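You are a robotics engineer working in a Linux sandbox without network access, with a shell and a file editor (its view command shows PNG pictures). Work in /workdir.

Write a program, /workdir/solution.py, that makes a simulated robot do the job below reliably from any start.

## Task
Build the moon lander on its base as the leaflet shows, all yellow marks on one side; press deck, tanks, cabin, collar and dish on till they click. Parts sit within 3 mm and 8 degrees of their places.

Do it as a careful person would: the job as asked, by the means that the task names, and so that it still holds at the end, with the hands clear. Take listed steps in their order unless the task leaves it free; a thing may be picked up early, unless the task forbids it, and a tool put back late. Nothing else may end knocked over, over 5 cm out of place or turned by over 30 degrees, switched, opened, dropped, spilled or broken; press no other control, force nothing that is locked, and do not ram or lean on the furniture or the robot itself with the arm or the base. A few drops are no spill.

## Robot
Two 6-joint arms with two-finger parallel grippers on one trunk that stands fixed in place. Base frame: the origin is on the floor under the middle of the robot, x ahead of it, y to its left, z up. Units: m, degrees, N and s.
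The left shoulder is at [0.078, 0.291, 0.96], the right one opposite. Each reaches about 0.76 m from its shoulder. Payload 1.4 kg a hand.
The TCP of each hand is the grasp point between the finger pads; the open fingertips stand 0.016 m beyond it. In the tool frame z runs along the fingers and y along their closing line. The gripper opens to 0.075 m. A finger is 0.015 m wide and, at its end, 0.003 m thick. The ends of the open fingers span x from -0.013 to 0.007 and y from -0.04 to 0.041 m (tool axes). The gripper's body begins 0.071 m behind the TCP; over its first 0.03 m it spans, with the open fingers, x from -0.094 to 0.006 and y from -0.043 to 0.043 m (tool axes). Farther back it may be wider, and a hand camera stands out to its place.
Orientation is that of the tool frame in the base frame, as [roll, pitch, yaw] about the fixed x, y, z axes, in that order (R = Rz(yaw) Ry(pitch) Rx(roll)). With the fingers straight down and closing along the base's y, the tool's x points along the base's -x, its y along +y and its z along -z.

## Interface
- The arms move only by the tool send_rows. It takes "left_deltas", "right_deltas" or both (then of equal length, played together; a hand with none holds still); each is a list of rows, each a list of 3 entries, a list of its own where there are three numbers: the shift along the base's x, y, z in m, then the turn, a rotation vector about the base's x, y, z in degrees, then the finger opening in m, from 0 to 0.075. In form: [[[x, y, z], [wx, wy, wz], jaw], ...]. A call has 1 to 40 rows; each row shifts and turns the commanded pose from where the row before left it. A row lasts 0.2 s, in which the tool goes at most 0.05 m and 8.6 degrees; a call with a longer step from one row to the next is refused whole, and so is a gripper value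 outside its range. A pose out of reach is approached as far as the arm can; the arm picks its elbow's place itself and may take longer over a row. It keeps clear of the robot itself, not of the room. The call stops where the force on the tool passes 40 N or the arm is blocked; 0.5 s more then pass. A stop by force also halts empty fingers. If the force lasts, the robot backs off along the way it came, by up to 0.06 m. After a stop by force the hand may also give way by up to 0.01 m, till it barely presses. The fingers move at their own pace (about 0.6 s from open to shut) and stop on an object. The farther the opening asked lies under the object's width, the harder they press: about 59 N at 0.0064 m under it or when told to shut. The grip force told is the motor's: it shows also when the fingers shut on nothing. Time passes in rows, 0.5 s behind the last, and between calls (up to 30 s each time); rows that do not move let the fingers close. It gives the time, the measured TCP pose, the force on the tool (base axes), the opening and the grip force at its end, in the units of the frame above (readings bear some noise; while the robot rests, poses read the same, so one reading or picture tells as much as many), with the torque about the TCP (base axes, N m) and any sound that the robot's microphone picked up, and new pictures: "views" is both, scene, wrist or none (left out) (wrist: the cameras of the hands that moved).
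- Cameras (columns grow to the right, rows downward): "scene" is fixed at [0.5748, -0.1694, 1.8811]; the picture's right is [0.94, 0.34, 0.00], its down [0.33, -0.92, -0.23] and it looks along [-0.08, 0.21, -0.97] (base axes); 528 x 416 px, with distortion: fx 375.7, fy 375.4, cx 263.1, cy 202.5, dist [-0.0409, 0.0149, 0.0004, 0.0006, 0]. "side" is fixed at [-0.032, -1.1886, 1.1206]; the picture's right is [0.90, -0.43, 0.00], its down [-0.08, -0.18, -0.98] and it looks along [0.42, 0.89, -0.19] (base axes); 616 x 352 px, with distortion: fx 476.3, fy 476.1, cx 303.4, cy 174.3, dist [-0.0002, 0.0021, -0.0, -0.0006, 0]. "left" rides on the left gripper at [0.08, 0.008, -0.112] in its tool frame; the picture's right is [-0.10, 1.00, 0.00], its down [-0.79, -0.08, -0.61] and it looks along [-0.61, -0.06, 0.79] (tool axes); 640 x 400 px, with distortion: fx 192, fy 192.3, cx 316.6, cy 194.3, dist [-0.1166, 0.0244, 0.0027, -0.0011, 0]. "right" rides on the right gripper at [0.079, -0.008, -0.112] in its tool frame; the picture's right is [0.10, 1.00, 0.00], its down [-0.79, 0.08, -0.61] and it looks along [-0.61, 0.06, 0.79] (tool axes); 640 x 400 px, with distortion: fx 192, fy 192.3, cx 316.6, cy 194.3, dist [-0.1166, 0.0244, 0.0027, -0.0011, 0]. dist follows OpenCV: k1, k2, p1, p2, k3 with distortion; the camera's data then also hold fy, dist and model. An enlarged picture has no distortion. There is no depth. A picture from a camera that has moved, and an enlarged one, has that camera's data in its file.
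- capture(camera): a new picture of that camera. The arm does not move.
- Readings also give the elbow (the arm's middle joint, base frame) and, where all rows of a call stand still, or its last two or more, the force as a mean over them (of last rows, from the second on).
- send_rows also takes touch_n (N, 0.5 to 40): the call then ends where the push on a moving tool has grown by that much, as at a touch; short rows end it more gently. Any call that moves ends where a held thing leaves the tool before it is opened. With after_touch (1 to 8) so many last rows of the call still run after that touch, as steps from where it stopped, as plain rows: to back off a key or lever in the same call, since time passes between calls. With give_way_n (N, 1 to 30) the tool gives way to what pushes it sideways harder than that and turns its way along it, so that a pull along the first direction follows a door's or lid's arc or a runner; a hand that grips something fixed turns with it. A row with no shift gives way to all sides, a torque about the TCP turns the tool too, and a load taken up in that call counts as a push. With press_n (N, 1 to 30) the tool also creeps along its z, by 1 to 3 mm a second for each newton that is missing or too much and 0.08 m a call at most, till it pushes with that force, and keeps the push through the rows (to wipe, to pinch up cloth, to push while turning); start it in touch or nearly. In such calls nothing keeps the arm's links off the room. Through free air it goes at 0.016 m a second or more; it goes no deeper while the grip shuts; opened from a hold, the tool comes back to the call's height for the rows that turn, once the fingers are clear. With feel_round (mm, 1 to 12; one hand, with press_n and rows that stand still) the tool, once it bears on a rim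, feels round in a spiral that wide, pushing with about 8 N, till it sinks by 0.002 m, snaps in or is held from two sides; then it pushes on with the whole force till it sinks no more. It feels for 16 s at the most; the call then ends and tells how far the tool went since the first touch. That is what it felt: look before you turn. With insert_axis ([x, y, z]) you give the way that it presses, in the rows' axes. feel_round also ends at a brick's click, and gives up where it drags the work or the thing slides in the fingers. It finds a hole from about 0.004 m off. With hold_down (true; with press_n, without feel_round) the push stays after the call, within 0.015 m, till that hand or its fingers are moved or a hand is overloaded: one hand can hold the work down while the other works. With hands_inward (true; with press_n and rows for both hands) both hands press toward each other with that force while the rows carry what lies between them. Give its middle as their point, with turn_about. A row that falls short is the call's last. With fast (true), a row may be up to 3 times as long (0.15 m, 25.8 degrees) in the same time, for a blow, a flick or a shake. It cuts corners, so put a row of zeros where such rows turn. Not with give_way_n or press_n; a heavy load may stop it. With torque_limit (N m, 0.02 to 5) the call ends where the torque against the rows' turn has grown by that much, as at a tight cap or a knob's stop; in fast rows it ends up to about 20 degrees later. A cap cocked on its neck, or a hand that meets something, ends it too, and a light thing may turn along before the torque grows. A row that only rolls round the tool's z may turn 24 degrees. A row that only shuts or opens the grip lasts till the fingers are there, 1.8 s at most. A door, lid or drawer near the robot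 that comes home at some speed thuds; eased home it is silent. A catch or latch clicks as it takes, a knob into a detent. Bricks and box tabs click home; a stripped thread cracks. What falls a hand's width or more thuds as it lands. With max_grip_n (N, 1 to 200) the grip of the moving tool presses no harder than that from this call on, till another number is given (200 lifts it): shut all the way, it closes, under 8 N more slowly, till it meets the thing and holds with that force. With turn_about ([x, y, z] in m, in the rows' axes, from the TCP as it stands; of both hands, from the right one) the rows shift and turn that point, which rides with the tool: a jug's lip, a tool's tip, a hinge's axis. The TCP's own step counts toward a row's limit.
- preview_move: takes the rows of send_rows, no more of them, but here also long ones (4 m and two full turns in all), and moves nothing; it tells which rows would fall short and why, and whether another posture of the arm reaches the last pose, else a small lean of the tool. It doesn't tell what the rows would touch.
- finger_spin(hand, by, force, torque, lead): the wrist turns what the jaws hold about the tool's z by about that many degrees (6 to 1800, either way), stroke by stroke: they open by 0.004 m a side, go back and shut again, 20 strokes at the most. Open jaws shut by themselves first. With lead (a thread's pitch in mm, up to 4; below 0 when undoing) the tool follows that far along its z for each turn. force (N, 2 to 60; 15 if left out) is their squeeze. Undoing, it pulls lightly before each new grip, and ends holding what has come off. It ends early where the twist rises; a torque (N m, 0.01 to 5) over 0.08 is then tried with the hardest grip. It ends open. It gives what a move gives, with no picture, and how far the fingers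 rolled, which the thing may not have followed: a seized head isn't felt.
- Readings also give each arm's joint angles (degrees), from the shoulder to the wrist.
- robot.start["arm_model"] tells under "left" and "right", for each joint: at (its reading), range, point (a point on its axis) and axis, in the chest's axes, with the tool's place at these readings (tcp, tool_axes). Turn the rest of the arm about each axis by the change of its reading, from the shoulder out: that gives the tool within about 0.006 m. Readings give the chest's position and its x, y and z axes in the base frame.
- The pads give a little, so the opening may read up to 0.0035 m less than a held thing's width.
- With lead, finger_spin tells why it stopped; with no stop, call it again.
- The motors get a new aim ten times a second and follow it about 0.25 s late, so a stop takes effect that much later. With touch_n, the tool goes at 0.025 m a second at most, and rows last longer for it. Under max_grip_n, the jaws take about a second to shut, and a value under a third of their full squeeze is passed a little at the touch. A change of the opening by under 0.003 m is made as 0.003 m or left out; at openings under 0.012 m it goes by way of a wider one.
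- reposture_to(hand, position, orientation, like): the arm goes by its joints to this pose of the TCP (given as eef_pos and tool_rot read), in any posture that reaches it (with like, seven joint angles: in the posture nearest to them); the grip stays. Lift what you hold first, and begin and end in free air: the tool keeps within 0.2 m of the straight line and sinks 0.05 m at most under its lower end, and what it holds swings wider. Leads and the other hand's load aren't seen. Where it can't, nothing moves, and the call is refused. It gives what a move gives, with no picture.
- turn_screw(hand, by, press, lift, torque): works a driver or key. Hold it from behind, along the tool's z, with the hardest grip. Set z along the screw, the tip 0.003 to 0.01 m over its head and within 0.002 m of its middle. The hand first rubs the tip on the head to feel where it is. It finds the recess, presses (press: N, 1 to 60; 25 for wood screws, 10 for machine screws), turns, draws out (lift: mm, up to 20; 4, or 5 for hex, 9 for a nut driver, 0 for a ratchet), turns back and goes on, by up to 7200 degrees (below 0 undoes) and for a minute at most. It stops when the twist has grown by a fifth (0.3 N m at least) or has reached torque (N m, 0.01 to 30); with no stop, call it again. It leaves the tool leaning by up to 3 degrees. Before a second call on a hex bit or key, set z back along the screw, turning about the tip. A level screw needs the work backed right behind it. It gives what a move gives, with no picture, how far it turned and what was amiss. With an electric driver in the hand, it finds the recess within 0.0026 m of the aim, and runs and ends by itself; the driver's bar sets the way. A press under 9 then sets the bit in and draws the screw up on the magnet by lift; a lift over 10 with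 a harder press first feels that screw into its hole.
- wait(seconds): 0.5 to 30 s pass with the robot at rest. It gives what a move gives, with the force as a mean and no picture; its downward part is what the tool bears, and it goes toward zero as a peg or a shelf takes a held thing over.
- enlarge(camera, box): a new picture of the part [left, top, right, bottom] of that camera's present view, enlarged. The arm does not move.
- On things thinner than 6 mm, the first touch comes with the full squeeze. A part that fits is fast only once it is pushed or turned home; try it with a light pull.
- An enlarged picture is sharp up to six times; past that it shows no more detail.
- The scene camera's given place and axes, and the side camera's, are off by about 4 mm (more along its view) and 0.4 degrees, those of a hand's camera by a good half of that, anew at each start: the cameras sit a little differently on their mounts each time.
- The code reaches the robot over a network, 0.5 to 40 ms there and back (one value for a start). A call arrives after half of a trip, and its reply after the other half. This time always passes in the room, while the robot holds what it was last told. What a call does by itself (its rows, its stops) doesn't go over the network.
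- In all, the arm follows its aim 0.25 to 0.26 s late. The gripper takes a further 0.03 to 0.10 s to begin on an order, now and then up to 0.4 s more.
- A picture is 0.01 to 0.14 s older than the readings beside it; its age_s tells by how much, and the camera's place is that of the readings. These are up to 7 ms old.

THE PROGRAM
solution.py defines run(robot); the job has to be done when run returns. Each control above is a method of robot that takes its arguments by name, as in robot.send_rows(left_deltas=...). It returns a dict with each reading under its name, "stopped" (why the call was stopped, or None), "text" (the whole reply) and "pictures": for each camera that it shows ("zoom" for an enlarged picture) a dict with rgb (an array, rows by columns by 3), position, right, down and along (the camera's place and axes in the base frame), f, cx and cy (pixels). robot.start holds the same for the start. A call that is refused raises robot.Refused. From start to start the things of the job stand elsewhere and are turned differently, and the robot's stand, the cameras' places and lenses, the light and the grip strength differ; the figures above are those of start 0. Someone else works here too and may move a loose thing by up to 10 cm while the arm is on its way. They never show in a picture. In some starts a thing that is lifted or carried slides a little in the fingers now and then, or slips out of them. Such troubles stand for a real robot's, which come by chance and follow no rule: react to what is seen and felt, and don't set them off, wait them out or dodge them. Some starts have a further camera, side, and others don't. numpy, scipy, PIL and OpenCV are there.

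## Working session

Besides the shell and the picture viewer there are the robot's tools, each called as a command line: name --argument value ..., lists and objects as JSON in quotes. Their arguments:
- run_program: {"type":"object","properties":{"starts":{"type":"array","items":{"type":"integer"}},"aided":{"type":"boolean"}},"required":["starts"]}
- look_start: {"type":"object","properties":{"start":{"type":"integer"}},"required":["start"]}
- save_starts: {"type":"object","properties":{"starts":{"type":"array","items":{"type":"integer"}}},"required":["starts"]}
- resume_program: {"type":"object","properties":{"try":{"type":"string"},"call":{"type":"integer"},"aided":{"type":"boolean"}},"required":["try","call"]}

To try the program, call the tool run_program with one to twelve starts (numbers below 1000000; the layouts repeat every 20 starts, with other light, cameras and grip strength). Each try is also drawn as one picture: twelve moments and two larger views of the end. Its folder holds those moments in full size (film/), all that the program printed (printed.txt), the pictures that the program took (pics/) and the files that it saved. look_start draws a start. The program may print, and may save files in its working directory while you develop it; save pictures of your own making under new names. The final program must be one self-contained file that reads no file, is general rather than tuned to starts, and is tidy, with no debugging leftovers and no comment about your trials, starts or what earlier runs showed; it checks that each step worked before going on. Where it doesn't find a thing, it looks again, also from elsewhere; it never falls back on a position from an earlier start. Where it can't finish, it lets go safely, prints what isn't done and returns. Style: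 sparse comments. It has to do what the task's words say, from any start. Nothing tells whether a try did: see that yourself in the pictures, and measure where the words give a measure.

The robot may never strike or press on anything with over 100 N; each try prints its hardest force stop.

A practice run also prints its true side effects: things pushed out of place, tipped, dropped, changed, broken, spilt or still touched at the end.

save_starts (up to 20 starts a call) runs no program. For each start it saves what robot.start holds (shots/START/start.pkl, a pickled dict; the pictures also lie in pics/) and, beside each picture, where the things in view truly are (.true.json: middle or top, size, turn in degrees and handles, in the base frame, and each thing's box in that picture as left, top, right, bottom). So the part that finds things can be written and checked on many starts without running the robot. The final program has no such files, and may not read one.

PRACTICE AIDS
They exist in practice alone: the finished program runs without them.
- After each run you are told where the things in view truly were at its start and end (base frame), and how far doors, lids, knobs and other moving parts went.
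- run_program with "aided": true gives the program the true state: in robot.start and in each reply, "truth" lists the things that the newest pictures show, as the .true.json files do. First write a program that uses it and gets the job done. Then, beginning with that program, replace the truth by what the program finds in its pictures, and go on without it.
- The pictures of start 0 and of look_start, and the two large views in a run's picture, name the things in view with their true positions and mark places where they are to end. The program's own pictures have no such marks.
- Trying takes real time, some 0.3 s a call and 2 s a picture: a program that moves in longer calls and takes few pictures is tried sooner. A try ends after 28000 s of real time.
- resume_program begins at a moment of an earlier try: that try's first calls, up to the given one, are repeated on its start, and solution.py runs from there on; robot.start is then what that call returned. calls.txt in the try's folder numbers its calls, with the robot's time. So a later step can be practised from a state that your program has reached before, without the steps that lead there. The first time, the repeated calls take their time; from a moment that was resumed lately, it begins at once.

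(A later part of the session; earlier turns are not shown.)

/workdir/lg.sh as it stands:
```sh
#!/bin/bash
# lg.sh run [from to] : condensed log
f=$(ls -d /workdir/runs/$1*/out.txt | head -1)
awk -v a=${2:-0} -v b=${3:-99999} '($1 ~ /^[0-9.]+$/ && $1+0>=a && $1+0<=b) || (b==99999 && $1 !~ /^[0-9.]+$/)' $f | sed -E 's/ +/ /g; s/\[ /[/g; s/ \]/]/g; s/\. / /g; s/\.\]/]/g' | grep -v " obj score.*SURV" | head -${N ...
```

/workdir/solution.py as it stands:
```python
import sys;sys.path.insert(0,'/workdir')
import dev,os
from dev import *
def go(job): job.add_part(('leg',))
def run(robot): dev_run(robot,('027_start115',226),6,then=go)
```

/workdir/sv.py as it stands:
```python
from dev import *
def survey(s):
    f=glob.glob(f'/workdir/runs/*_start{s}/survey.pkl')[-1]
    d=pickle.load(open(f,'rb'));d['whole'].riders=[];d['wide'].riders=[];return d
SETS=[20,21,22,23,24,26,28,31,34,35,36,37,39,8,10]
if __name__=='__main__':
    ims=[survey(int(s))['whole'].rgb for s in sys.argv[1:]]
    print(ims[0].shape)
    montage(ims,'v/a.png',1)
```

resume_program --try "027_start115" --call 226

```text
start 115: the program ran to its end; ended at 341 s after 49 calls; force stops 0; side effects: none; picture: runs/037_start115/film.png
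truly, at the start (base frame, m): engine bell middle [0.279, 0.029, 0.766], turned -157.0 degrees; landing leg middle [0.386, -0.328, 0.758], turned 11.0 degrees; landing leg middle [0.508, -0.239, 0.758], turned 2.0 degrees; landing leg middle [0.393, -0.401, 0.758], turned -134.0 degrees; landing leg middle [0.521, -0.452, 0.756], turned 116.0 degrees; solar wing middle [0.39, -0.205, 0.756], turned 7.0 degrees; solar wing middle [0.271, -0.131, 0.756], turned 118.0 degrees; moon rover middle [0.438, -0.459, 0.755], turned -27.0 degrees; descent deck middle [0.485, 0.145, 0.774], turned -90.0 degrees; orange lander tank middle [0.354, 0.365, 0.753], turned 0.0 degrees; orange lander tank middle [0.337, 0.142, 0.763], turned -4.0 degrees; white lander tank middle [0.348, 0.29, 0.763], turned -135.0 degrees; white lander tank middle [0.272, 0.155, 0.763], turned 129.0 degrees; crew cabin middle [0.464, 0.297, 0.772], turned 27.0 degrees; docking collar middle [0.444, -0.396, 0.759], turned 161.0 degrees; dish antenna middle [0.329, -0.331, 0.761], turned -152.0 degrees
truly, at the end (base frame, m): engine bell middle [0.45, -0.05, 0.79], turned 49.0 degrees; landing leg middle [0.386, -0.328, 0.758], turned 11.0 degrees; landing leg middle [0.399, 0.0, 0.799], turned 136.0 degrees; landing leg middle [0.393, -0.401, 0.758], turned -134.0 degrees; landing leg middle [0.521, -0.452, 0.756], turned 115.0 degrees; solar wing middle [0.39, -0.205, 0.756], turned 7.0 degrees; solar wing middle [0.271, -0.131, 0.756], turned 118.0 degrees; moon rover middle [0.373, -0.05, 0.774], turned 90.0 degrees; descent deck middle [0.45, -0.05, 0.833], turned -90.0 degrees; orange lander tank middle [0.354, 0.365, 0.753], turned 0.0 degrees; orange lander tank middle [0.337, 0.142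, 0.763], turned -4.0 degrees; white lander tank middle [0.348, 0.29, 0.763], turned -135.0 degrees; white lander tank middle [0.272, 0.155, 0.763], turned 129.0 degrees; crew cabin middle [0.464, 0.297, 0.772], turned 27.0 degrees; docking collar middle [0.444, -0.396, 0.759], turned 161.0 degrees; dish antenna middle [0.329, -0.331, 0.761], turned -151.0 degrees
['leg', 'leg', 'leg', 'white tank', 'white tank', 'orange tank', 'orange tank', 'cabin', 'wing', 'wing', 'collar', 'dish']
```

```bash
cd /workdir && python al.py 037 | cut -c1-400; grep -E "Trace|Error" runs/037*/out.txt; grep -E "HITCH|REPLY" runs/027_start116/out.txt | grep -v snap | cut -c1-250
```

```text
## 037_start115
|0 SD R 7.8
279 leg pick R 3.7 |299 fit R 0.1 z[0 -0.8 -0.6] c247 a3 s(-0.1,-0.3,-4.8) p4 =0.37,-0.32,-0.01 C,leg,0.65,595,[0.7,0.9],[-0.5,-0,0.7]
   341 cpu 8 real 338 MB 154
1037.4   REPLY send_rows stopped in row 11 (left hand): the held thing left the tool; the commanded pose is now the measured one ['stopped in row 11 (left hand): the held thing left the tool; the commanded pose is now the measured one']
1038.2 HITCH send < follow < travel < fit < advance < <lambda> < persist the left arm was stopped
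1073.9   REPLY send_rows stopped in row 9 (left hand): the held thing left the tool; the commanded pose is now the measured one ['stopped in row 9 (left hand): the held thing left the tool; the commanded pose is now the measured one']
1074.6 HITCH send < follow < travel < fit < advance < <lambda> < persist the left arm was stopped
```

```bash
cd /workdir && ls && cat stub.py
```

```text
__pycache__
al.py
al.sh
am.py
an5.py
an6.py
b1.py
b2.py
b3.py
ba.py
ba0.pkl
ba1.pkl
build.py
c1.py
c2.py
c3.py
c4.py
c5.py
c6.py
c7.py
c8.py
cams0.pkl
cols.pkl
cs.py
cs2.py
d1.py
d2.py
d74.py
dall.sh
dbg
dd.py
dev.py
ds.py
e.py
e1.py
e2.py
e3.py
e4.py
e5.py
e6.py
ed.py
fcal.py
fcal2.py
g1.py
k0.py
k1.py
k2.py
lf.py
lg.sh
lib0.py
lib1.py
lint.py
m1.py
m2.py
m3.py
mats.pkl
mem.py
mm.py
models_dev.py
mv.py
o1.txt
o2.txt
p1.py
p2.py
p3.py
p4.py
pics
rg.py
runs
sf.py
shots
solution.py
solution_022.py
src
src_015
src_016b
src_018
src_019
src_022
src_026
start0
stub.py
sv.py
sv2.py
t1.py
t2.py
t74.py
tr.py
v
vw.py
w1.py
wl.py
import sys;sys.path.insert(0,'/workdir')
import dev
def run(robot): dev.dev_run(robot,maxh=9)
```

```bash
cd /workdir && time python p3.py "[40,21,62,43,64,85,46,47,28,29,50,51,32,53,54,55,76,37,78,59]" 2>&1 | tail -60
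```

```text
40 [0.54 0.1 ] le91:pR8-sR-pR-fR0/50 or0:pL<cabin>4-sL-pL*-hR-fR0/40(10s) wi0:pL4-fL4/35
21 [ 0.5  -0.04] le92:pR9-sR-pR-fR0/50 le91:pR8-sR-pL-fL0/50 wi0:pR5-sR-pL-fL0/35
62 [0.58 0.05] le91:pR7-sR-pR-fR0/50 le92:pR8-sR-pL-fL0/50
43 [0.59 0.  ] le91:pR14-sR-pR-hL-fL3/50 wh0:pL5-fL4/50 ca11:pL5-sL-pL-fL0/40
64 [0.6 0.1] or93:pL*9-hR-fR0/45 ca10:pL5-sL-pL-fL0/35
85 [ 0.6  -0.05] le90:pR9-sR-pR-fR0/50 le91:pR10-sR-pL-fL0/50 le97:pR17-sR-pL-hR-fR0/40 or0:pL5-sL-pR-fR0/40 wh0:pL8-sL-pR-fR3/45 ca0:pL4-sL-pR-fR0/40
46 [ 0.55 -0.1 ] le91:pR13-sR-pR-hL-fL0/29 le91:pR10-sR-pL-fL0/50 le92:pR10-hL-fL4/50 wh93:pL*9-hR-fR1/23 wi0:pR5-fR5/35
47 [ 0.6 -0. ] le92:pR10-hL-fL3/50 le92:pR13-sR-pR-hL-fL0/45 wh93:pL14-hR-fR4/50 ca0:pL4-sL-pR-fR0/40
28 [ 0.45 -0.  ] le92:pR13-sR-pL-hR-fR0/23
29 [ 0.54 -0.05] le92:pR11-sR-pL-fL0/50 le91:pR9-sR-pR-fR0/50 wh0:pL5-fL3/45 ca0:pL4-sL-pR-fR0/29 wi0:pR5-sR-pL-fL1/50
50 [0.55 0.  ] le91:pR8-sR-pR-fR0/50 le91:pR8-sR-pL-fL0/50 wi0:pR5-sR-pR-fR1/45
51 [0.51 0.1 ] le66:pR*9-hL-fL0/23 le92:pL10-sL-pL-fL0/50 ca13:pL5-sL-pL-fL0/16
32 [ 0.5 -0.1] le91:pR9-sR-pL-fL0/50 wh0:pL5-fL4/50 ca0:pL4-sL-pR-fR0/16 wi0:pR5-sR-pL-fL0/45
53 [ 0.55 -0.05] le91:pR7-sR-pR-fR0/50 le92:pR8-sR-pL-fL0/50 wh0:pL5-fL3/45 ca0:pL4-sL-pR-fR0/29 wi0:pR6-sR-pL-fL1/50
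54 [0.49 0.09] le96:pR10-sR-pR-fR0/50
55 [ 0.46 -0.05] le78:pR9-sR-pR-fR0/50 le91:pR9-sR-pR-fR2/50 le92:pR12-sR-pL-hR-fR0/23
76 [ 0.6  -0.01] le92:pR9-sR-pR-fR0/50 le92:pR13-sR-pL-fL0/50 le81:pR13-hL-fL3/50 wh0:pL5-fL4/50 ca12:pL*8-sL-pL-fL0/40(17s)
37 [ 0.46 -0.  ] le92:pL10-sL-pL-fL0/50
78 [ 0.6  -0.05] le0:pR14-hL-sL-pL-fL0/50 le92:pR13-sR-pL-hR-fR0/40 or0:pL6-sL-pR-fR0/45 wh0:pL8-sL-pR-fR3/45 ca0:pL4-sL-pR-fR0/35
59 [ 0.49 -0.11] le92:pR9-sR-pL-fL0/50 or93:pL*8-hR-fR0/16
real	4m12.773s
user	4m7.494s
sys	0m0.944s
```

```bash
cd /workdir && N=50 ./lg.sh 027_start116 1015 1085 | cut -c1-220; cp stub.py solution.py
```

```text
1018.6 follow left step [-0 -7.8 0.06 7.72 -0 -0] miss [-0.11 -0.85 0.07 -0.68 -0.03 0.01]
1018.6 == cabin pick left 0.6 q [6 56 74 60 136 97] grip [-7 4 24] [0.6 -0.4 -0.7] [0.5 0.9 0] call 787
1018.6 route left spare -0.9 rows 24 [0 -4] [0 -14]
1026.5 follow left step [20.26 24.38 -61.15 100.35 70.66 114.63] miss [-0.12 0.44 -0.43 0.68 -0.06 0.29]
1027.2 fit#517 mat+base+rack+deck cam score 0.45 n 839 strain 4.1 [-0.8 -0.5 4.3] [0.2 0.2 -0]
1027.2 fit#518 mat+base+rack+deck cam score 0.45 n 839 strain 0.7 [-0.8 -0.5 4.3] [0.2 0.2 -0]
1027.2 fit#519 cabin obj score 0.65 n 676 strain 1.7 [-3.2 0.3 0.4] [0.3 -0.1 -2]
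1029.0 follow left step [0.26 -1.71 4.81 -5.87 0.47 -2.92] miss [-0.04 -0.04 -0.34 -0.01 -0.09 0.12]
1029.0 settle [-2.1 0.2 -1.4] [0.1 0.5 -0.1]
1031.4 follow left step [0.04 3.08 1.59 -4.27 0.09 -0.11] miss [-0.1 0.05 0.16 -0.24 -0.17 0.06]
1031.4 fit#520 cabin obj score 0.66 n 667 strain 0.3 [-0.2 -0.6 0.2] [0.1 0 -0]
1031.4 settle [-0.2 -0.5 -1] [0.2 0 -0.2]
1032.6 closed on 53.2 of 54.2
1034.3 follow left step [-0.01 -3.75 -1.65 5.39 -0 -0.01] miss [0.01 0.04 -0.06 -0.22 -0.01 0.03]
1034.3 fit#521 cabin obj score 0.70 n 602 strain 0.1 [-0.1 0.2 -0.2] [-0.1 0 -0.3]
1034.3 == cabin fit left 0.0 q [29 56 56 26 91 -2] grip [-6 4 25] [0.6 -0.4 -0.7] [0.5 0.9 -0] call 797
1034.3 route left spare 0.2 rows 15 [0 0] [0 -4]
1037.4 REPLY send_rows stopped in row 11 (left hand): the held thing left the tool; the commanded pose is now the measured one ['stopped in row 11 (left hand): the held t
1038.2 HITCH send < follow < travel < fit < advance < <lambda> < persist the left arm was stopped
1041.9 follow left step [0 -1.78 -4.87 6.63 -0 0] miss [-0.02 -0.15 0.22 -0.06 -0.01 -0.03]
1041.9 route left spare 2.0 rows 27 [0 0] [0 0]
1048.1 follow left step [-70.72 -74.43 54.26 18.9 -27.42 -54.3] miss [0.34 -0.96 -0.46 -0.08 0.5 0.56]
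1048.1 fit#522 mat cam score 0.58 n 9115 strain 5.2 [-8.1 7.3 -3.4] [-0.3 -0.4 -0.1]
1048.1 fit#523 base obj score 0.80 n 856 strain 0.0 [0.6 -0.2 0] [-0 0 0]
1048.1 NOTE base 0.8 [0.6 -0.2 0 -0 0 0.7]
1048.1 found cabin 1.68 [0.74 0.95 0] [1 -0.1 0.1] [1.68]
1048.1 found wing 1.84 [0.85 0.99 0] [0.6 1.25 1.28 0.2 0.08] [1.84]
1048.1 found wing 1.83 [0.85 0.99 0] [0.6 1.25 0.2 0.08] [1.83]
1048.1 found dish 1.68 [0.77 0.91 0] [-0.11 0.82 0.41] [1.68]
1048.1 found collar 1.51 [0.72 0.79 0] [-0.06 0.86 -0.18] [1.51]
1048.1 NOTE survey 5 loose []
1048.1 == cabin pick left 1.3 q [19 51 89 30 140 69] grip [-4 7 23] [0.4 -0.7 -0.6] [0.9 0.5 0] call 819
1048.1 route left spare 0.1 rows 26 [0 0] [0 0]
1060.5 follow left step [73.82 72.4 -27.19 -39.81 49.43 68.2] miss [0.01 0.09 0.08 -0.2 -0.11 0.03]
1061.2 fit#524 mat+base+rack+deck cam score 0.46 n 827 strain 0.9 [-0.4 -0.5 0.6] [0.3 0.1 -0]
1061.2 fit#525 mat+base+rack+deck cam score 0.46 n 827 strain 0.1 [-0.4 -0.5 0.6] [0.3 0.1 -0]
1061.2 fit#526 cabin obj score 0.65 n 476 strain 0.5 [0 -0.2 0.6] [0.4 -0.2 0.1]
1063.1 follow left step [0.01 0.32 0.35 -0.87 0.42 0.14] miss [0.01 0.03 0.06 0.17 -0.2 -0.16]
1063.1 settle [1.2 0 1] [0 -0.4 0.1]
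1065.3 follow left step [0.01 3.44 0.84 -4.53 0.2 0.17] miss [-0.08 0.02 0.14 -0.53 -0.1 -0.14]
1065.3 fit#527 cabin obj score 0.67 n 486 strain 0.3 [-0.1 0.7 0.2] [0.1 0 -0.2]
1065.3 settle [-1.2 0.8 -2] [0.2 0.2 -0.2]
1066.9 follow left step [0 0.2 0.1 0 0 0] miss [0.05 -0.15 0.54 -0.01 0.05 0.05]
1066.9 settle [2.7 -0.6 1.1] [0 -0.3 -0.2]
1068.4 follow left step [0 0.15 -0.53 0 0 0] miss [0.02 -0.21 0.34 -0.17 -0.03 -0.1]
1068.4 settle [0.9 0.1 -0.3] [0.1 -0 -0.2]
1069.7 closed on 53.2 of 54.2
1071.5 follow left step [-0.01 -4.34 -1.16 5.48 -0 -0.01] miss [-0.02 -0.31 0.14 -0.2 -0.04 0.08]
1071.5 fit#528 cabin obj score 0.64 n 439 strain 0.3 [0.4 0.2 0.3] [-0.1 0.3 -0.2]
1071.5 == cabin fit left 0.5 q [23 58 55 27 63 -27] grip [-4 8 23] [0.4 -0.7 -0.6] [0.9 0.5 -0] call 831
```

run_program --starts '[120,121,122,123,124,125,127]'

```text
start 120: the program ran to its end; ended at 1255 s after 915 calls; force stops 0; side effects: none; picture: runs/038_start120/film.png
truly, at the start (base frame, m): engine bell middle [0.404, 0.196, 0.766], turned -93.0 degrees; landing leg middle [0.406, -0.183, 0.758], turned 109.0 degrees; landing leg middle [0.596, -0.08, 0.758], turned 4.0 degrees; landing leg middle [0.573, -0.314, 0.754], turned 19.0 degrees; landing leg middle [0.573, -0.2, 0.758], turned -42.0 degrees; solar wing middle [0.502, -0.077, 0.756], turned -11.0 degrees; solar wing middle [0.391, 0.036, 0.756], turned -84.0 degrees; moon rover middle [0.508, -0.267, 0.758], turned -28.0 degrees; descent deck middle [0.62, 0.285, 0.774], turned -4.0 degrees; orange lander tank middle [0.703, 0.469, 0.753], turned -83.0 degrees; orange lander tank middle [0.393, 0.283, 0.763], turned 44.0 degrees; white lander tank middle [0.408, 0.472, 0.763], turned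 117.0 degrees; white lander tank middle [0.409, 0.375, 0.763], turned 52.0 degrees; crew cabin middle [0.541, 0.458, 0.772], turned -169.0 degrees; docking collar middle [0.444, -0.288, 0.759], turned 121.0 degrees; dish antenna middle [0.503, -0.203, 0.761], turned 28.0 degrees
truly, at the end (base frame, m): engine bell middle [0.55, 0.1, 0.79], turned -45.0 degrees; landing leg middle [0.499, 0.05, 0.799], turned -136.0 degrees; landing leg middle [0.601, 0.151, 0.799], turned 46.0 degrees; landing leg middle [0.601, 0.049, 0.799], turned -45.0 degrees; landing leg middle [0.5, 0.151, 0.799], turned 135.0 degrees; solar wing middle [0.551, 0.023, 0.86], turned -90.0 degrees; solar wing middle [0.55, 0.177, 0.86], turned 90.0 degrees; moon rover middle [0.474, 0.1, 0.774], turned -90.0 degrees; descent deck middle [0.551, 0.1, 0.833], turned -90.0 degrees; orange lander tank middle [0.55, 0.06, 0.833], turned 143.0 degrees; orange lander tank middle [0.551, 0.14, 0.833], turned 32.0 degrees; white lander tank middle [0.591, 0.1, 0.833], turned 131.0 degrees; white lander tank middle [0.511, 0.1, 0.833], turned 34.0 degrees; crew cabin middle [0.551, 0.1, 0.873], turned -90.0 degrees; docking collar middle [0.551, 0.1, 0.9], turned -161.0 degrees; dish antenna middle [0.551, 0.1, 0.916], turned 3.0 degrees
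The lander is built.

start 121: the program ran to its end; ended at 1437 s after 1092 calls; force stops 0; side effects: none; picture: runs/038_start121/film.png
truly, at the start (base frame, m): engine bell middle [0.347, 0.05, 0.766], turned 9.0 degrees; landing leg middle [0.555, -0.252, 0.758], turned -144.0 degrees; landing leg middle [0.582, -0.46, 0.754], turned 174.0 degrees; landing leg middle [0.415, -0.346, 0.758], turned 31.0 degrees; landing leg middle [0.353, -0.305, 0.758], turned -69.0 degrees; solar wing middle [0.441, -0.212, 0.756], turned -138.0 degrees; solar wing middle [0.337, -0.225, 0.756], turned -112.0 degrees; moon rover middle [0.348, -0.405, 0.758], turned -57.0 degrees; descent deck middle [0.535, 0.145, 0.774], turned -90.0 degrees; orange lander tank middle [0.491, 0.388, 0.754], turned 39.0 degrees; orange lander tank middle [0.32, 0.207, 0.763], turned -66.0 degrees; white lander tank middle [0.556, 0.266, 0.763], turned -86.0 degrees; white lander tank middle [0.41, 0.213, 0.763], turned -176.0 degrees; crew cabin middle [0.58, 0.376, 0.77], turned -105.0 degrees; docking collar middle [0.48, -0.458, 0.756], turned 68.0 degrees; dish antenna middle [0.52, -0.301, 0.761], turned 4.0 degrees
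truly, at the end (base frame, m): engine bell middle [0.5, -0.05, 0.79], turned -32.0 degrees; landing leg middle [0.552, 0.0, 0.799], turned 46.0 degrees; landing leg middle [0.551, -0.102, 0.799], turned -45.0 degrees; landing leg middle [0.45, 0.0, 0.799], turned 135.0 degrees; landing leg middle [0.45, -0.101, 0.799], turned -136.0 degrees; solar wing middle [0.5, -0.128, 0.86], turned -90.0 degrees; solar wing middle [0.501, 0.027, 0.86], turned 90.0 degrees; moon rover middle [0.423, -0.051, 0.774], turned -90.0 degrees; descent deck middle [0.501, -0.05, 0.833], turned -90.0 degrees; orange lander tank middle [0.501, -0.01, 0.833], turned -81.0 degrees; orange lander tank middle [0.501, -0.09, 0.833], turned -74.0 degrees; white lander tank middle [0.541, -0.05, 0.833], turned -73.0 degrees; white lander tank middle [0.461, -0.05, 0.833], turned 168.0 degrees; crew cabin middle [0.501, -0.05, 0.873], turned -90.0 degrees; docking collar middle [0.501, -0.05, 0.9], turned -167.0 degrees; dish antenna middle [0.501, -0.05, 0.916], turned 57.0 degrees
Trying again: the left arm was stopped
Trying again: the leg is not where it was
Trying again: the right camera does not show what it should
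Trying again: the right camera does not show what it should
The lander is built.

start 122: the program ran to its end; ended at 1295 s after 1053 calls; force stops 0; side effects: none; picture: runs/038_start122/film.png
truly, at the start (base frame, m): engine bell middle [0.422, 0.117, 0.766], turned 92.0 degrees; landing leg middle [0.665, -0.148, 0.783], turned -180.0 degrees; landing leg middle [0.654, -0.206, 0.758], turned -151.0 degrees; landing leg middle [0.602, -0.311, 0.758], turned -84.0 degrees; landing leg middle [0.456, -0.241, 0.758], turned 72.0 degrees; solar wing middle [0.534, -0.095, 0.756], turned -17.0 degrees; solar wing middle [0.429, -0.038, 0.756], turned 87.0 degrees; moon rover middle [0.467, -0.309, 0.758], turned 17.0 degrees; descent deck middle [0.635, 0.245, 0.774], turned -90.0 degrees; orange lander tank middle [0.608, 0.422, 0.763], turned 8.0 degrees; orange lander tank middle [0.515, 0.263, 0.763], turned 1.0 degrees; white lander tank middle [0.414, 0.44, 0.763], turned 107.0 degrees; white lander tank middle [0.411, 0.269, 0.763], turned 100.0 degrees; crew cabin middle [0.469, 0.357, 0.772], turned -155.0 degrees; docking collar middle [0.54, -0.216, 0.759], turned -129.0 degrees; dish antenna middle [0.548, -0.343, 0.761], turned 120.0 degrees
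truly, at the end (base frame, m): engine bell middle [0.624, 0.063, 0.79], turned 62.0 degrees; landing leg middle [0.564, 0.025, 0.799], turned -147.0 degrees; landing leg middle [0.585, 0.124, 0.799], turned 122.0 degrees; landing leg middle [0.684, 0.102, 0.799], turned 33.0 degrees; landing leg middle [0.663, 0.003, 0.799], turned -57.0 degrees; solar wing middle [0.64, 0.139, 0.86], turned 78.0 degrees; solar wing middle [0.749, 0.166, 0.752], turned 94.0 degrees; moon rover middle [0.549, 0.08, 0.774], turned 76.0 degrees; descent deck middle [0.624, 0.064, 0.833], turned -102.0 degrees; orange lander tank middle [0.615, 0.024, 0.833], turned 15.0 degrees; orange lander tank middle [0.632, 0.103, 0.833], turned -115.0 degrees; white lander tank middle [0.663, 0.055, 0.833], turned 110.0 degrees; white lander tank middle [0.585, 0.072, 0.833], turned 126.0 degrees; crew cabin middle [0.624, 0.064, 0.873], turned -102.0 degrees; docking collar middle [0.54, -0.216, 0.759], turned -129.0 degrees; dish antenna middle [0.548, -0.343, 0.761], turned 120.0 degrees
Trying again: the right arm was stopped
Trying again: the fingers missed the leg
Trying again: the wing did not stay on its seat
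Trying again: there is no way on with the wing
Trying again: there is no way on with the wing
Trying again: there is no way on with the wing
Trying again: there is no way on with the wing
Trying again: there is no way on with the wing

start 123: the program ran to its end; ended at 1439 s after 1025 calls; force stops 0; side effects: none; picture: runs/038_start123/film.png
truly, at the start (base frame, m): engine bell middle [0.426, 0.064, 0.766], turned -177.0 degrees; landing leg middle [0.457, -0.243, 0.758], turned 101.0 degrees; landing leg middle [0.642, -0.258, 0.758], turned 177.0 degrees; landing leg middle [0.573, -0.39, 0.754], turned -173.0 degrees; landing leg middle [0.609, -0.346, 0.758], turned 87.0 degrees; solar wing middle [0.531, -0.174, 0.756], turned -99.0 degrees; solar wing middle [0.435, -0.113, 0.756], turned 179.0 degrees; moon rover middle [0.637, -0.311, 0.758], turned -12.0 degrees; descent deck middle [0.65, 0.184, 0.774], turned -2.0 degrees; orange lander tank middle [0.559, 0.293, 0.763], turned 29.0 degrees; orange lander tank middle [0.519, 0.193, 0.763], turned -178.0 degrees; white lander tank middle [0.525, 0.343, 0.763], turned 32.0 degrees; white lander tank middle [0.427, 0.207, 0.763], turned -179.0 degrees; crew cabin middle [0.621, 0.422, 0.768], turned -162.0 degrees; docking collar middle [0.514, -0.3, 0.759], turned -1.0 degrees; dish antenna middle [0.458, -0.374, 0.761], turned 14.0 degrees
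truly, at the end (base frame, m): engine bell middle [0.6, 0.0, 0.79], turned 158.0 degrees; landing leg middle [0.55, -0.051, 0.799], turned -136.0 degrees; landing leg middle [0.55, 0.051, 0.799], turned 134.0 degrees; landing leg middle [0.651, -0.051, 0.799], turned -45.0 degrees; landing leg middle [0.651, 0.051, 0.799], turned 45.0 degrees; solar wing middle [0.6, -0.077, 0.86], turned -90.0 degrees; solar wing middle [0.6, 0.077, 0.86], turned 90.0 degrees; moon rover middle [0.523, 0.0, 0.774], turned 89.0 degrees; descent deck middle [0.601, 0.0, 0.833], turned -90.0 degrees; orange lander tank middle [0.601, 0.04, 0.833], turned -10.0 degrees; orange lander tank middle [0.601, -0.04, 0.833], turned -146.0 degrees; white lander tank middle [0.561, 0.0, 0.833], turned 22.0 degrees; white lander tank middle [0.641, 0.0, 0.833], turned 158.0 degrees; crew cabin middle [0.601, 0.0, 0.873], turned -90.0 degrees; docking collar middle [0.601, 0.0, 0.9], turned 41.0 degrees; dish antenna middle [0.601, 0.0, 0.916], turned 87.0 degrees
Trying again: the fingers missed the leg
The lander is built.

start 124: the program ran to its end; ended at 1374 s after 1030 calls; force stops 1, the hardest at 40 N; side effects: none; picture: runs/038_start124/film.png
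truly, at the start (base frame, m): engine bell middle [0.505, 0.28, 0.766], turned 10.0 degrees; landing leg middle [0.513, -0.113, 0.758], turned -107.0 degrees; landing leg middle [0.665, -0.146, 0.783], turned -180.0 degrees; landing leg middle [0.457, -0.082, 0.758], turned -127.0 degrees; landing leg middle [0.577, -0.308, 0.754], turned 19.0 degrees; solar wing middle [0.422, -0.004, 0.756], turned -105.0 degrees; solar wing middle [0.427, 0.125, 0.756], turned 145.0 degrees; moon rover middle [0.471, -0.24, 0.758], turned 53.0 degrees; descent deck middle [0.653, 0.312, 0.774], turned 11.0 degrees; orange lander tank middle [0.384, 0.472, 0.753], turned 88.0 degrees; orange lander tank middle [0.387, 0.296, 0.753], turned 90.0 degrees; white lander tank middle [0.477, 0.596, 0.754], turned 80.0 degrees; white lander tank middle [0.512, 0.347, 0.763], turned 174.0 degrees; crew cabin middle [0.67, 0.506, 0.772], turned 53.0 degrees; docking collar middle [0.565, -0.217, 0.759], turned 7.0 degrees; dish antenna middle [0.493, -0.324, 0.755], turned -157.0 degrees
truly, at the end (base frame, m): engine bell middle [0.601, 0.1, 0.79], turned -45.0 degrees; landing leg middle [0.651, 0.151, 0.799], turned 46.0 degrees; landing leg middle [0.55, 0.049, 0.799], turned -135.0 degrees; landing leg middle [0.55, 0.151, 0.799], turned 136.0 degrees; landing leg middle [0.652, 0.049, 0.799], turned -45.0 degrees; solar wing middle [0.601, 0.177, 0.86], turned 90.0 degrees; solar wing middle [0.601, 0.023, 0.86], turned -90.0 degrees; moon rover middle [0.524, 0.1, 0.774], turned 90.0 degrees; descent deck middle [0.601, 0.1, 0.833], turned -90.0 degrees; orange lander tank middle [0.601, 0.14, 0.833], turned 161.0 degrees; orange lander tank middle [0.601, 0.06, 0.833],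 turned -119.0 degrees; white lander tank middle [0.641, 0.1, 0.833], turned 88.0 degrees; white lander tank middle [0.561, 0.1, 0.833], turned 161.0 degrees; crew cabin middle [0.601, 0.1, 0.873], turned -90.0 degrees; docking collar middle [0.601, 0.1, 0.9], turned -23.0 degrees; dish antenna middle [0.601, 0.1, 0.916], turned 18.0 degrees
Trying again: the deck is not where it was
The lander is built.

start 125: the program ran to its end; ended at 1494 s after 1092 calls; force stops 0; side effects: none; picture: runs/038_start125/film.png
truly, at the start (base frame, m): engine bell middle [0.465, 0.095, 0.766], turned -90.0 degrees; landing leg middle [0.482, -0.396, 0.758], turned -22.0 degrees; landing leg middle [0.611, -0.269, 0.758], turned 40.0 degrees; landing leg middle [0.543, -0.229, 0.758], turned -124.0 degrees; landing leg middle [0.625, -0.44, 0.754], turned 0.0 degrees; solar wing middle [0.434, -0.055, 0.756], turned 110.0 degrees; solar wing middle [0.456, -0.206, 0.756], turned -94.0 degrees; moon rover middle [0.457, -0.35, 0.758], turned -55.0 degrees; descent deck middle [0.635, 0.145, 0.774], turned -90.0 degrees; orange lander tank middle [0.672, 0.286, 0.763], turned 121.0 degrees; orange lander tank middle [0.542, 0.199, 0.763], turned 47.0 degrees; white lander tank middle [0.47, 0.447, 0.754], turned -161.0 degrees; white lander tank middle [0.436, 0.151, 0.763], turned 151.0 degrees; crew cabin middle [0.605, 0.389, 0.763], turned -153.0 degrees; docking collar middle [0.597, -0.336, 0.759], turned 125.0 degrees; dish antenna middle [0.58, -0.395, 0.761], turned -90.0 degrees
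truly, at the end (base frame, m): engine bell middle [0.601, -0.049, 0.79], turned -103.0 degrees; landing leg middle [0.549, -0.1, 0.799], turned -138.0 degrees; landing leg middle [0.55, 0.001, 0.799], turned 136.0 degrees; landing leg middle [0.651, 0.001, 0.799], turned 46.0 degrees; landing leg middle [0.651, -0.101, 0.799], turned -46.0 degrees; solar wing middle [0.601, 0.027, 0.86], turned 90.0 degrees; solar wing middle [0.601, -0.127, 0.86], turned -90.0 degrees; moon rover middle [0.524, -0.05, 0.774], turned -90.0 degrees; descent deck middle [0.601, -0.05, 0.833], turned -90.0 degrees; orange lander tank middle [0.601, -0.01, 0.833], turned 25.0 degrees; orange lander tank middle [0.601, -0.09, 0.833], turned 80.0 degrees; white lander tank middle [0.641, -0.05, 0.833], turned 138.0 degrees; white lander tank middle [0.561, -0.05, 0.833], turned 103.0 degrees; crew cabin middle [0.601, -0.05, 0.873], turned -90.0 degrees; docking collar middle [0.601, -0.05, 0.9], turned 87.0 degrees; dish antenna middle [0.601, -0.05, 0.916], turned -8.0 degrees
Trying again: the collar is not where it was
The lander is built.

start 127: the program ran to its end; ended at 1444 s after 1078 calls; force stops 0; side effects: none; picture: runs/038_start127/film.png
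truly, at the start (base frame, m): engine bell middle [0.514, 0.172, 0.766], turned 145.0 degrees; landing leg middle [0.568, -0.359, 0.758], turned -131.0 degrees; landing leg middle [0.665, -0.246, 0.783], turned -180.0 degrees; landing leg middle [0.473, -0.251, 0.758], turned -69.0 degrees; landing leg middle [0.647, -0.345, 0.758], turned 11.0 degrees; solar wing middle [0.501, -0.153, 0.756], turned -179.0 degrees; solar wing middle [0.432, -0.066, 0.756], turned -33.0 degrees; moon rover middle [0.548, -0.221, 0.758], turned 164.0 degrees; descent deck middle [0.656, 0.212, 0.774], turned -12.0 degrees; orange lander tank middle [0.65, 0.443, 0.754], turned -158.0 degrees; orange lander tank middle [0.432, 0.18, 0.763], turned -105.0 degrees; white lander tank middle [0.391, 0.342, 0.753], turned 82.0 degrees; white lander tank middle [0.458, 0.272, 0.763], turned -77.0 degrees; crew cabin middle [0.551, 0.496, 0.763], turned 175.0 degrees; docking collar middle [0.653, -0.295, 0.759], turned 168.0 degrees; dish antenna middle [0.468, -0.377, 0.761], turned -128.0 degrees
truly, at the end (base frame, m): engine bell middle [0.601, 0.0, 0.79], turned 178.0 degrees; landing leg middle [0.55, 0.051, 0.799], turned 135.0 degrees; landing leg middle [0.549, -0.05, 0.799], turned -137.0 degrees; landing leg middle [0.651, -0.051, 0.799], turned -45.0 degrees; landing leg middle [0.651, 0.051, 0.799], turned 45.0 degrees; solar wing middle [0.601, -0.077, 0.86], turned -90.0 degrees; solar wing middle [0.6, 0.077, 0.86], turned 90.0 degrees; moon rover middle [0.524, 0.0, 0.774], turned 90.0 degrees; descent deck middle [0.601, 0.0, 0.833], turned -90.0 degrees; orange lander tank middle [0.601, 0.04, 0.833], turned 130.0 degrees; orange lander tank middle [0.601, -0.04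, 0.833], turned -124.0 degrees; white lander tank middle [0.641, 0.0, 0.833], turned 11.0 degrees; white lander tank middle [0.561, 0.0, 0.833], turned -89.0 degrees; crew cabin middle [0.601, 0.0, 0.873], turned -90.0 degrees; docking collar middle [0.601, 0.0, 0.9], turned -147.0 degrees; dish antenna middle [0.601, 0.0, 0.916], turned -112.0 degrees
Trying again: the bell is not where it was
The lander is built.
```

```bash
cd /workdir; grep -h HITCH runs/038_start122/out.txt | cut -c1-200; grep -n "NOTE base" runs/038_start122/out.txt | cut -c1-160 | tail -30; grep "==" runs/038_start122/out.txt | cut -c1-140 | tail -30
```

```text
 457.7 HITCH send < follow < travel < fit < advance < <lambda> < persist the right arm was stopped
 498.4 HITCH close < pick < advance < <lambda> < persist the fingers missed the leg
1128.0 HITCH release < fit < advance < <lambda> < persist the wing did not stay on its seat
1248.8 HITCH next_move < advance < <lambda> < persist there is no way on with the wing
1260.3 HITCH next_move < advance < <lambda> < persist there is no way on with the wing
1269.0 HITCH next_move < advance < <lambda> < persist there is no way on with the wing
1277.7 HITCH next_move < advance < <lambda> < persist there is no way on with the wing
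1286.1 HITCH next_move < advance < <lambda> < persist there is no way on with the wing
1294.5 HITCH next_move < advance < <lambda> < persist there is no way on with the wing
488: 467.8   NOTE base 0.8 [ 0.1 -0.1  0.  -0.  -0.  -0.2]
527: 507.3   NOTE base 0.8 [ 0.1 -0.1  0.   0.   0.  -0.1]
1302:1145.1   NOTE base 0.72 [  23.5   13.2    0.    -0.     0.  -214.6]
1417:1260.3   NOTE base 0.75 [-0.  -0.   0.  -0.   0.  -2.1]
1425:1269.0   NOTE base 0.75 [-0.  -0.   0.  -0.   0.  -2.2]
1433:1277.7   NOTE base 0.76 [-0.1 -0.   0.   0.   0.  -2.1]
1441:1286.1   NOTE base 0.76 [-0.1 -0.   0.  -0.   0.  -2.2]
1449:1294.5   NOTE base 0.75 [-0. -0.  0.  0. -0. -2.]
 329.9 == leg set down right 8.2 q [ 22.  35. 111.   6. 100.  23.] grip [ 30.   8. -27.] [ 0.1 -0.9 -0.4] [-0.9 -0.  -0.3] call 279
 343.9 == leg pick left 3.5 q [  68.   77.   45.   49.  135. -102.] grip [ 0. 12. 22.] [-0.  -0.8 -0.6] [ 1. -0.  0.] call 288
 366.6 == leg fit left 0.1 q [ 17.  49.  77.   5.  73. -20.] grip [-0. 16. 21.] [ 0.  -0.8 -0.6] [1. 0. 0.] call 300
 406.0 == leg pick right 7.4 q [ 7. 41. 97. 35. 91. 44.] grip [ 33.  11. -34.] [-0.  -1.   0.1] [0.9 0.  0.3] call 330
 428.7 == leg set down right 7.4 q [  0.  37. 105.  34.  94.  94.] grip [ 32.  11. -34.] [-0.  -1.   0.1] [0.9 0.  0.3] call 342
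 441.7 == leg pick right 3.3 q [-23.  66.  71.  68.  57.  43.] grip [ 0. 12. 22.] [-0.  -0.8 -0.6] [ 1. -0.  0.] call 351
 454.5 == leg fit right 0.1 q [35. 50. 78. -4. 79. -4.] grip [-1. 12. 24.] [ 0.  -0.8 -0.6] [1.  0.  0.1] call 362
 467.8 == leg pick right 3.4 q [-10.  37.  98.  35.  79. 109.] grip [ -0. -11.  23.] [ 0.   0.7 -0.7] [-1.  0.  0.] call 383
 507.3 == leg pick right 3.6 q [-22.  47. 109.  12.  49. 104.] grip [ -0. -12.  22.] [ 0.   0.8 -0.6] [-1.  0.  0.] call 413
 537.9 == leg fit right 0.1 q [ 26.  56.  64.   8.  75. -14.] grip [ -0. -14.  22.] [ 0.   0.8 -0.7] [-1.  0. -0.] call 425
 580.3 == leg pick right 10.7 q [ 13.  62.  61.  32.  86. -89.] grip [ 29.  11. -12.] [-0.4 -0.9 -0. ] [ 0.9 -0.3  0.3] call 456
 595.5 == leg set down right 8.3 q [ -6.  55.  75.  67.  88. 101.] grip [ 30.  13. -12.] [-0.4 -0.9 -0. ] [ 0.9 -0.3  0.3] call 467
 617.5 == leg pick right 3.3 q [-26.  55.  93.  49.  52.  57.] grip [ 0. 12. 22.] [-0.  -0.8 -0.6] [ 1. -0.  0.] call 477
 630.6 == leg fit right 0.1 q [36. 50. 77. -2. 82. -6.] grip [ 0. 13. 22.] [ 0.  -0.8 -0.6] [ 1. -0.  0.] call 488
 676.8 == orange tank pick left 0.8 q [ 14.  36. 119. -14. 122.  31.] grip [-8.  0. 20.] [ 0.7  0.  -0.7] [0. 1. 0.] call 528
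 702.8 == orange tank fit left 0.4 q [ 15.  59.  55.  39.  55. -54.] grip [-9.  0. 20.] [ 0.7 -0.  -0.7] [0. 1. 0.] call 543
 744.7 == white tank pick left 0.3 q [  3.  24. 132.   0.  77. -35.] grip [-6.  0. 21.] [ 0.5  0.  -0.9] [0. 1. 0.] call 575
 760.2 == white tank fit left 0.4 q [ 31.  54.  59.  40. 108.  26.] grip [-7. -0. 21.] [ 0.5  0.  -0.9] [-0.  1.  0.] call 586
 800.4 == white tank pick left 4.2 q [-30.  24. 138. -17.  63. -38.] grip [-8.  0. 29.] [ 0.7  0.  -0.7] [0. 1. 0.] call 618
 816.4 == white tank fit left 3.5 q [ 29.  59.  55.  23. 114.  19.] grip [-9. -0. 28.] [ 0.7  0.  -0.7] [-0.  1.  0.] call 629
 857.9 == orange tank pick left 2.0 q [-14.  49.  99. -19.  80. -13.] grip [-8.  0. 19.] [ 0.8  0.  -0.6] [0. 1. 0.] call 661
 872.5 == orange tank fit left 1.4 q [ 38.  59.  58.  24. 131.  37.] grip [-9.  0. 19.] [ 0.8 -0.  -0.6] [ 0.  1. -0.] call 672
 922.6 == cabin pick left 1.9 q [ -15.   51.   81.   62.   62. -116.] grip [-6.  3. 25.] [ 0.5 -0.3 -0.8] [ 0.5  0.9 -0. ] call 717
 940.1 == cabin fit left 0.1 q [26. 54. 54. 37. 91. -5.] grip [-6.  4. 24.] [ 0.5 -0.3 -0.8] [ 0.5  0.9 -0. ] call 728
 987.8 == wing pick left 8.0 q [ 45.  60.  62.  42.  76. -48.] grip [ 5. -0. 20.] [-0.4  0.  -0.9] [-0. -1.  0.] call 772
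1003.7 == wing hand over right 8.1 q [ 34.  -4. 136. -19.  73.  49.] grip [38. 23.  1.] [-0.1 -1.   0. ] [0. 0. 1.] call 783
1037.0 == wing fit right 1.1 q [ 50.  73.  77. -65. 145.  89.] grip [38. 22.  1.] [-0.1 -1.   0. ] [-0.  0.  1.] call 803
1145.1 == wing pick right 7.0 q [ 27.  53.  76.  37. 101.  45.] grip [-4.  0. 20.] [ 0.3  0.  -1. ] [0. 1. 0.] call 899
1172.1 == wing hand over left 7.0 q [ 28.  -9. 125. -11.  70.  26.] grip [41. 22.  1.] [-0.6 -0.8  0. ] [ 0.  0. -1.] call 913
1208.6 == wing fit left 0.1 q [  1.  66.  93. -70.  45.  88.] grip [40. 23.  1.] [-0.6 -0.8 -0. ] [ 0.  0. -1.] call 935
```

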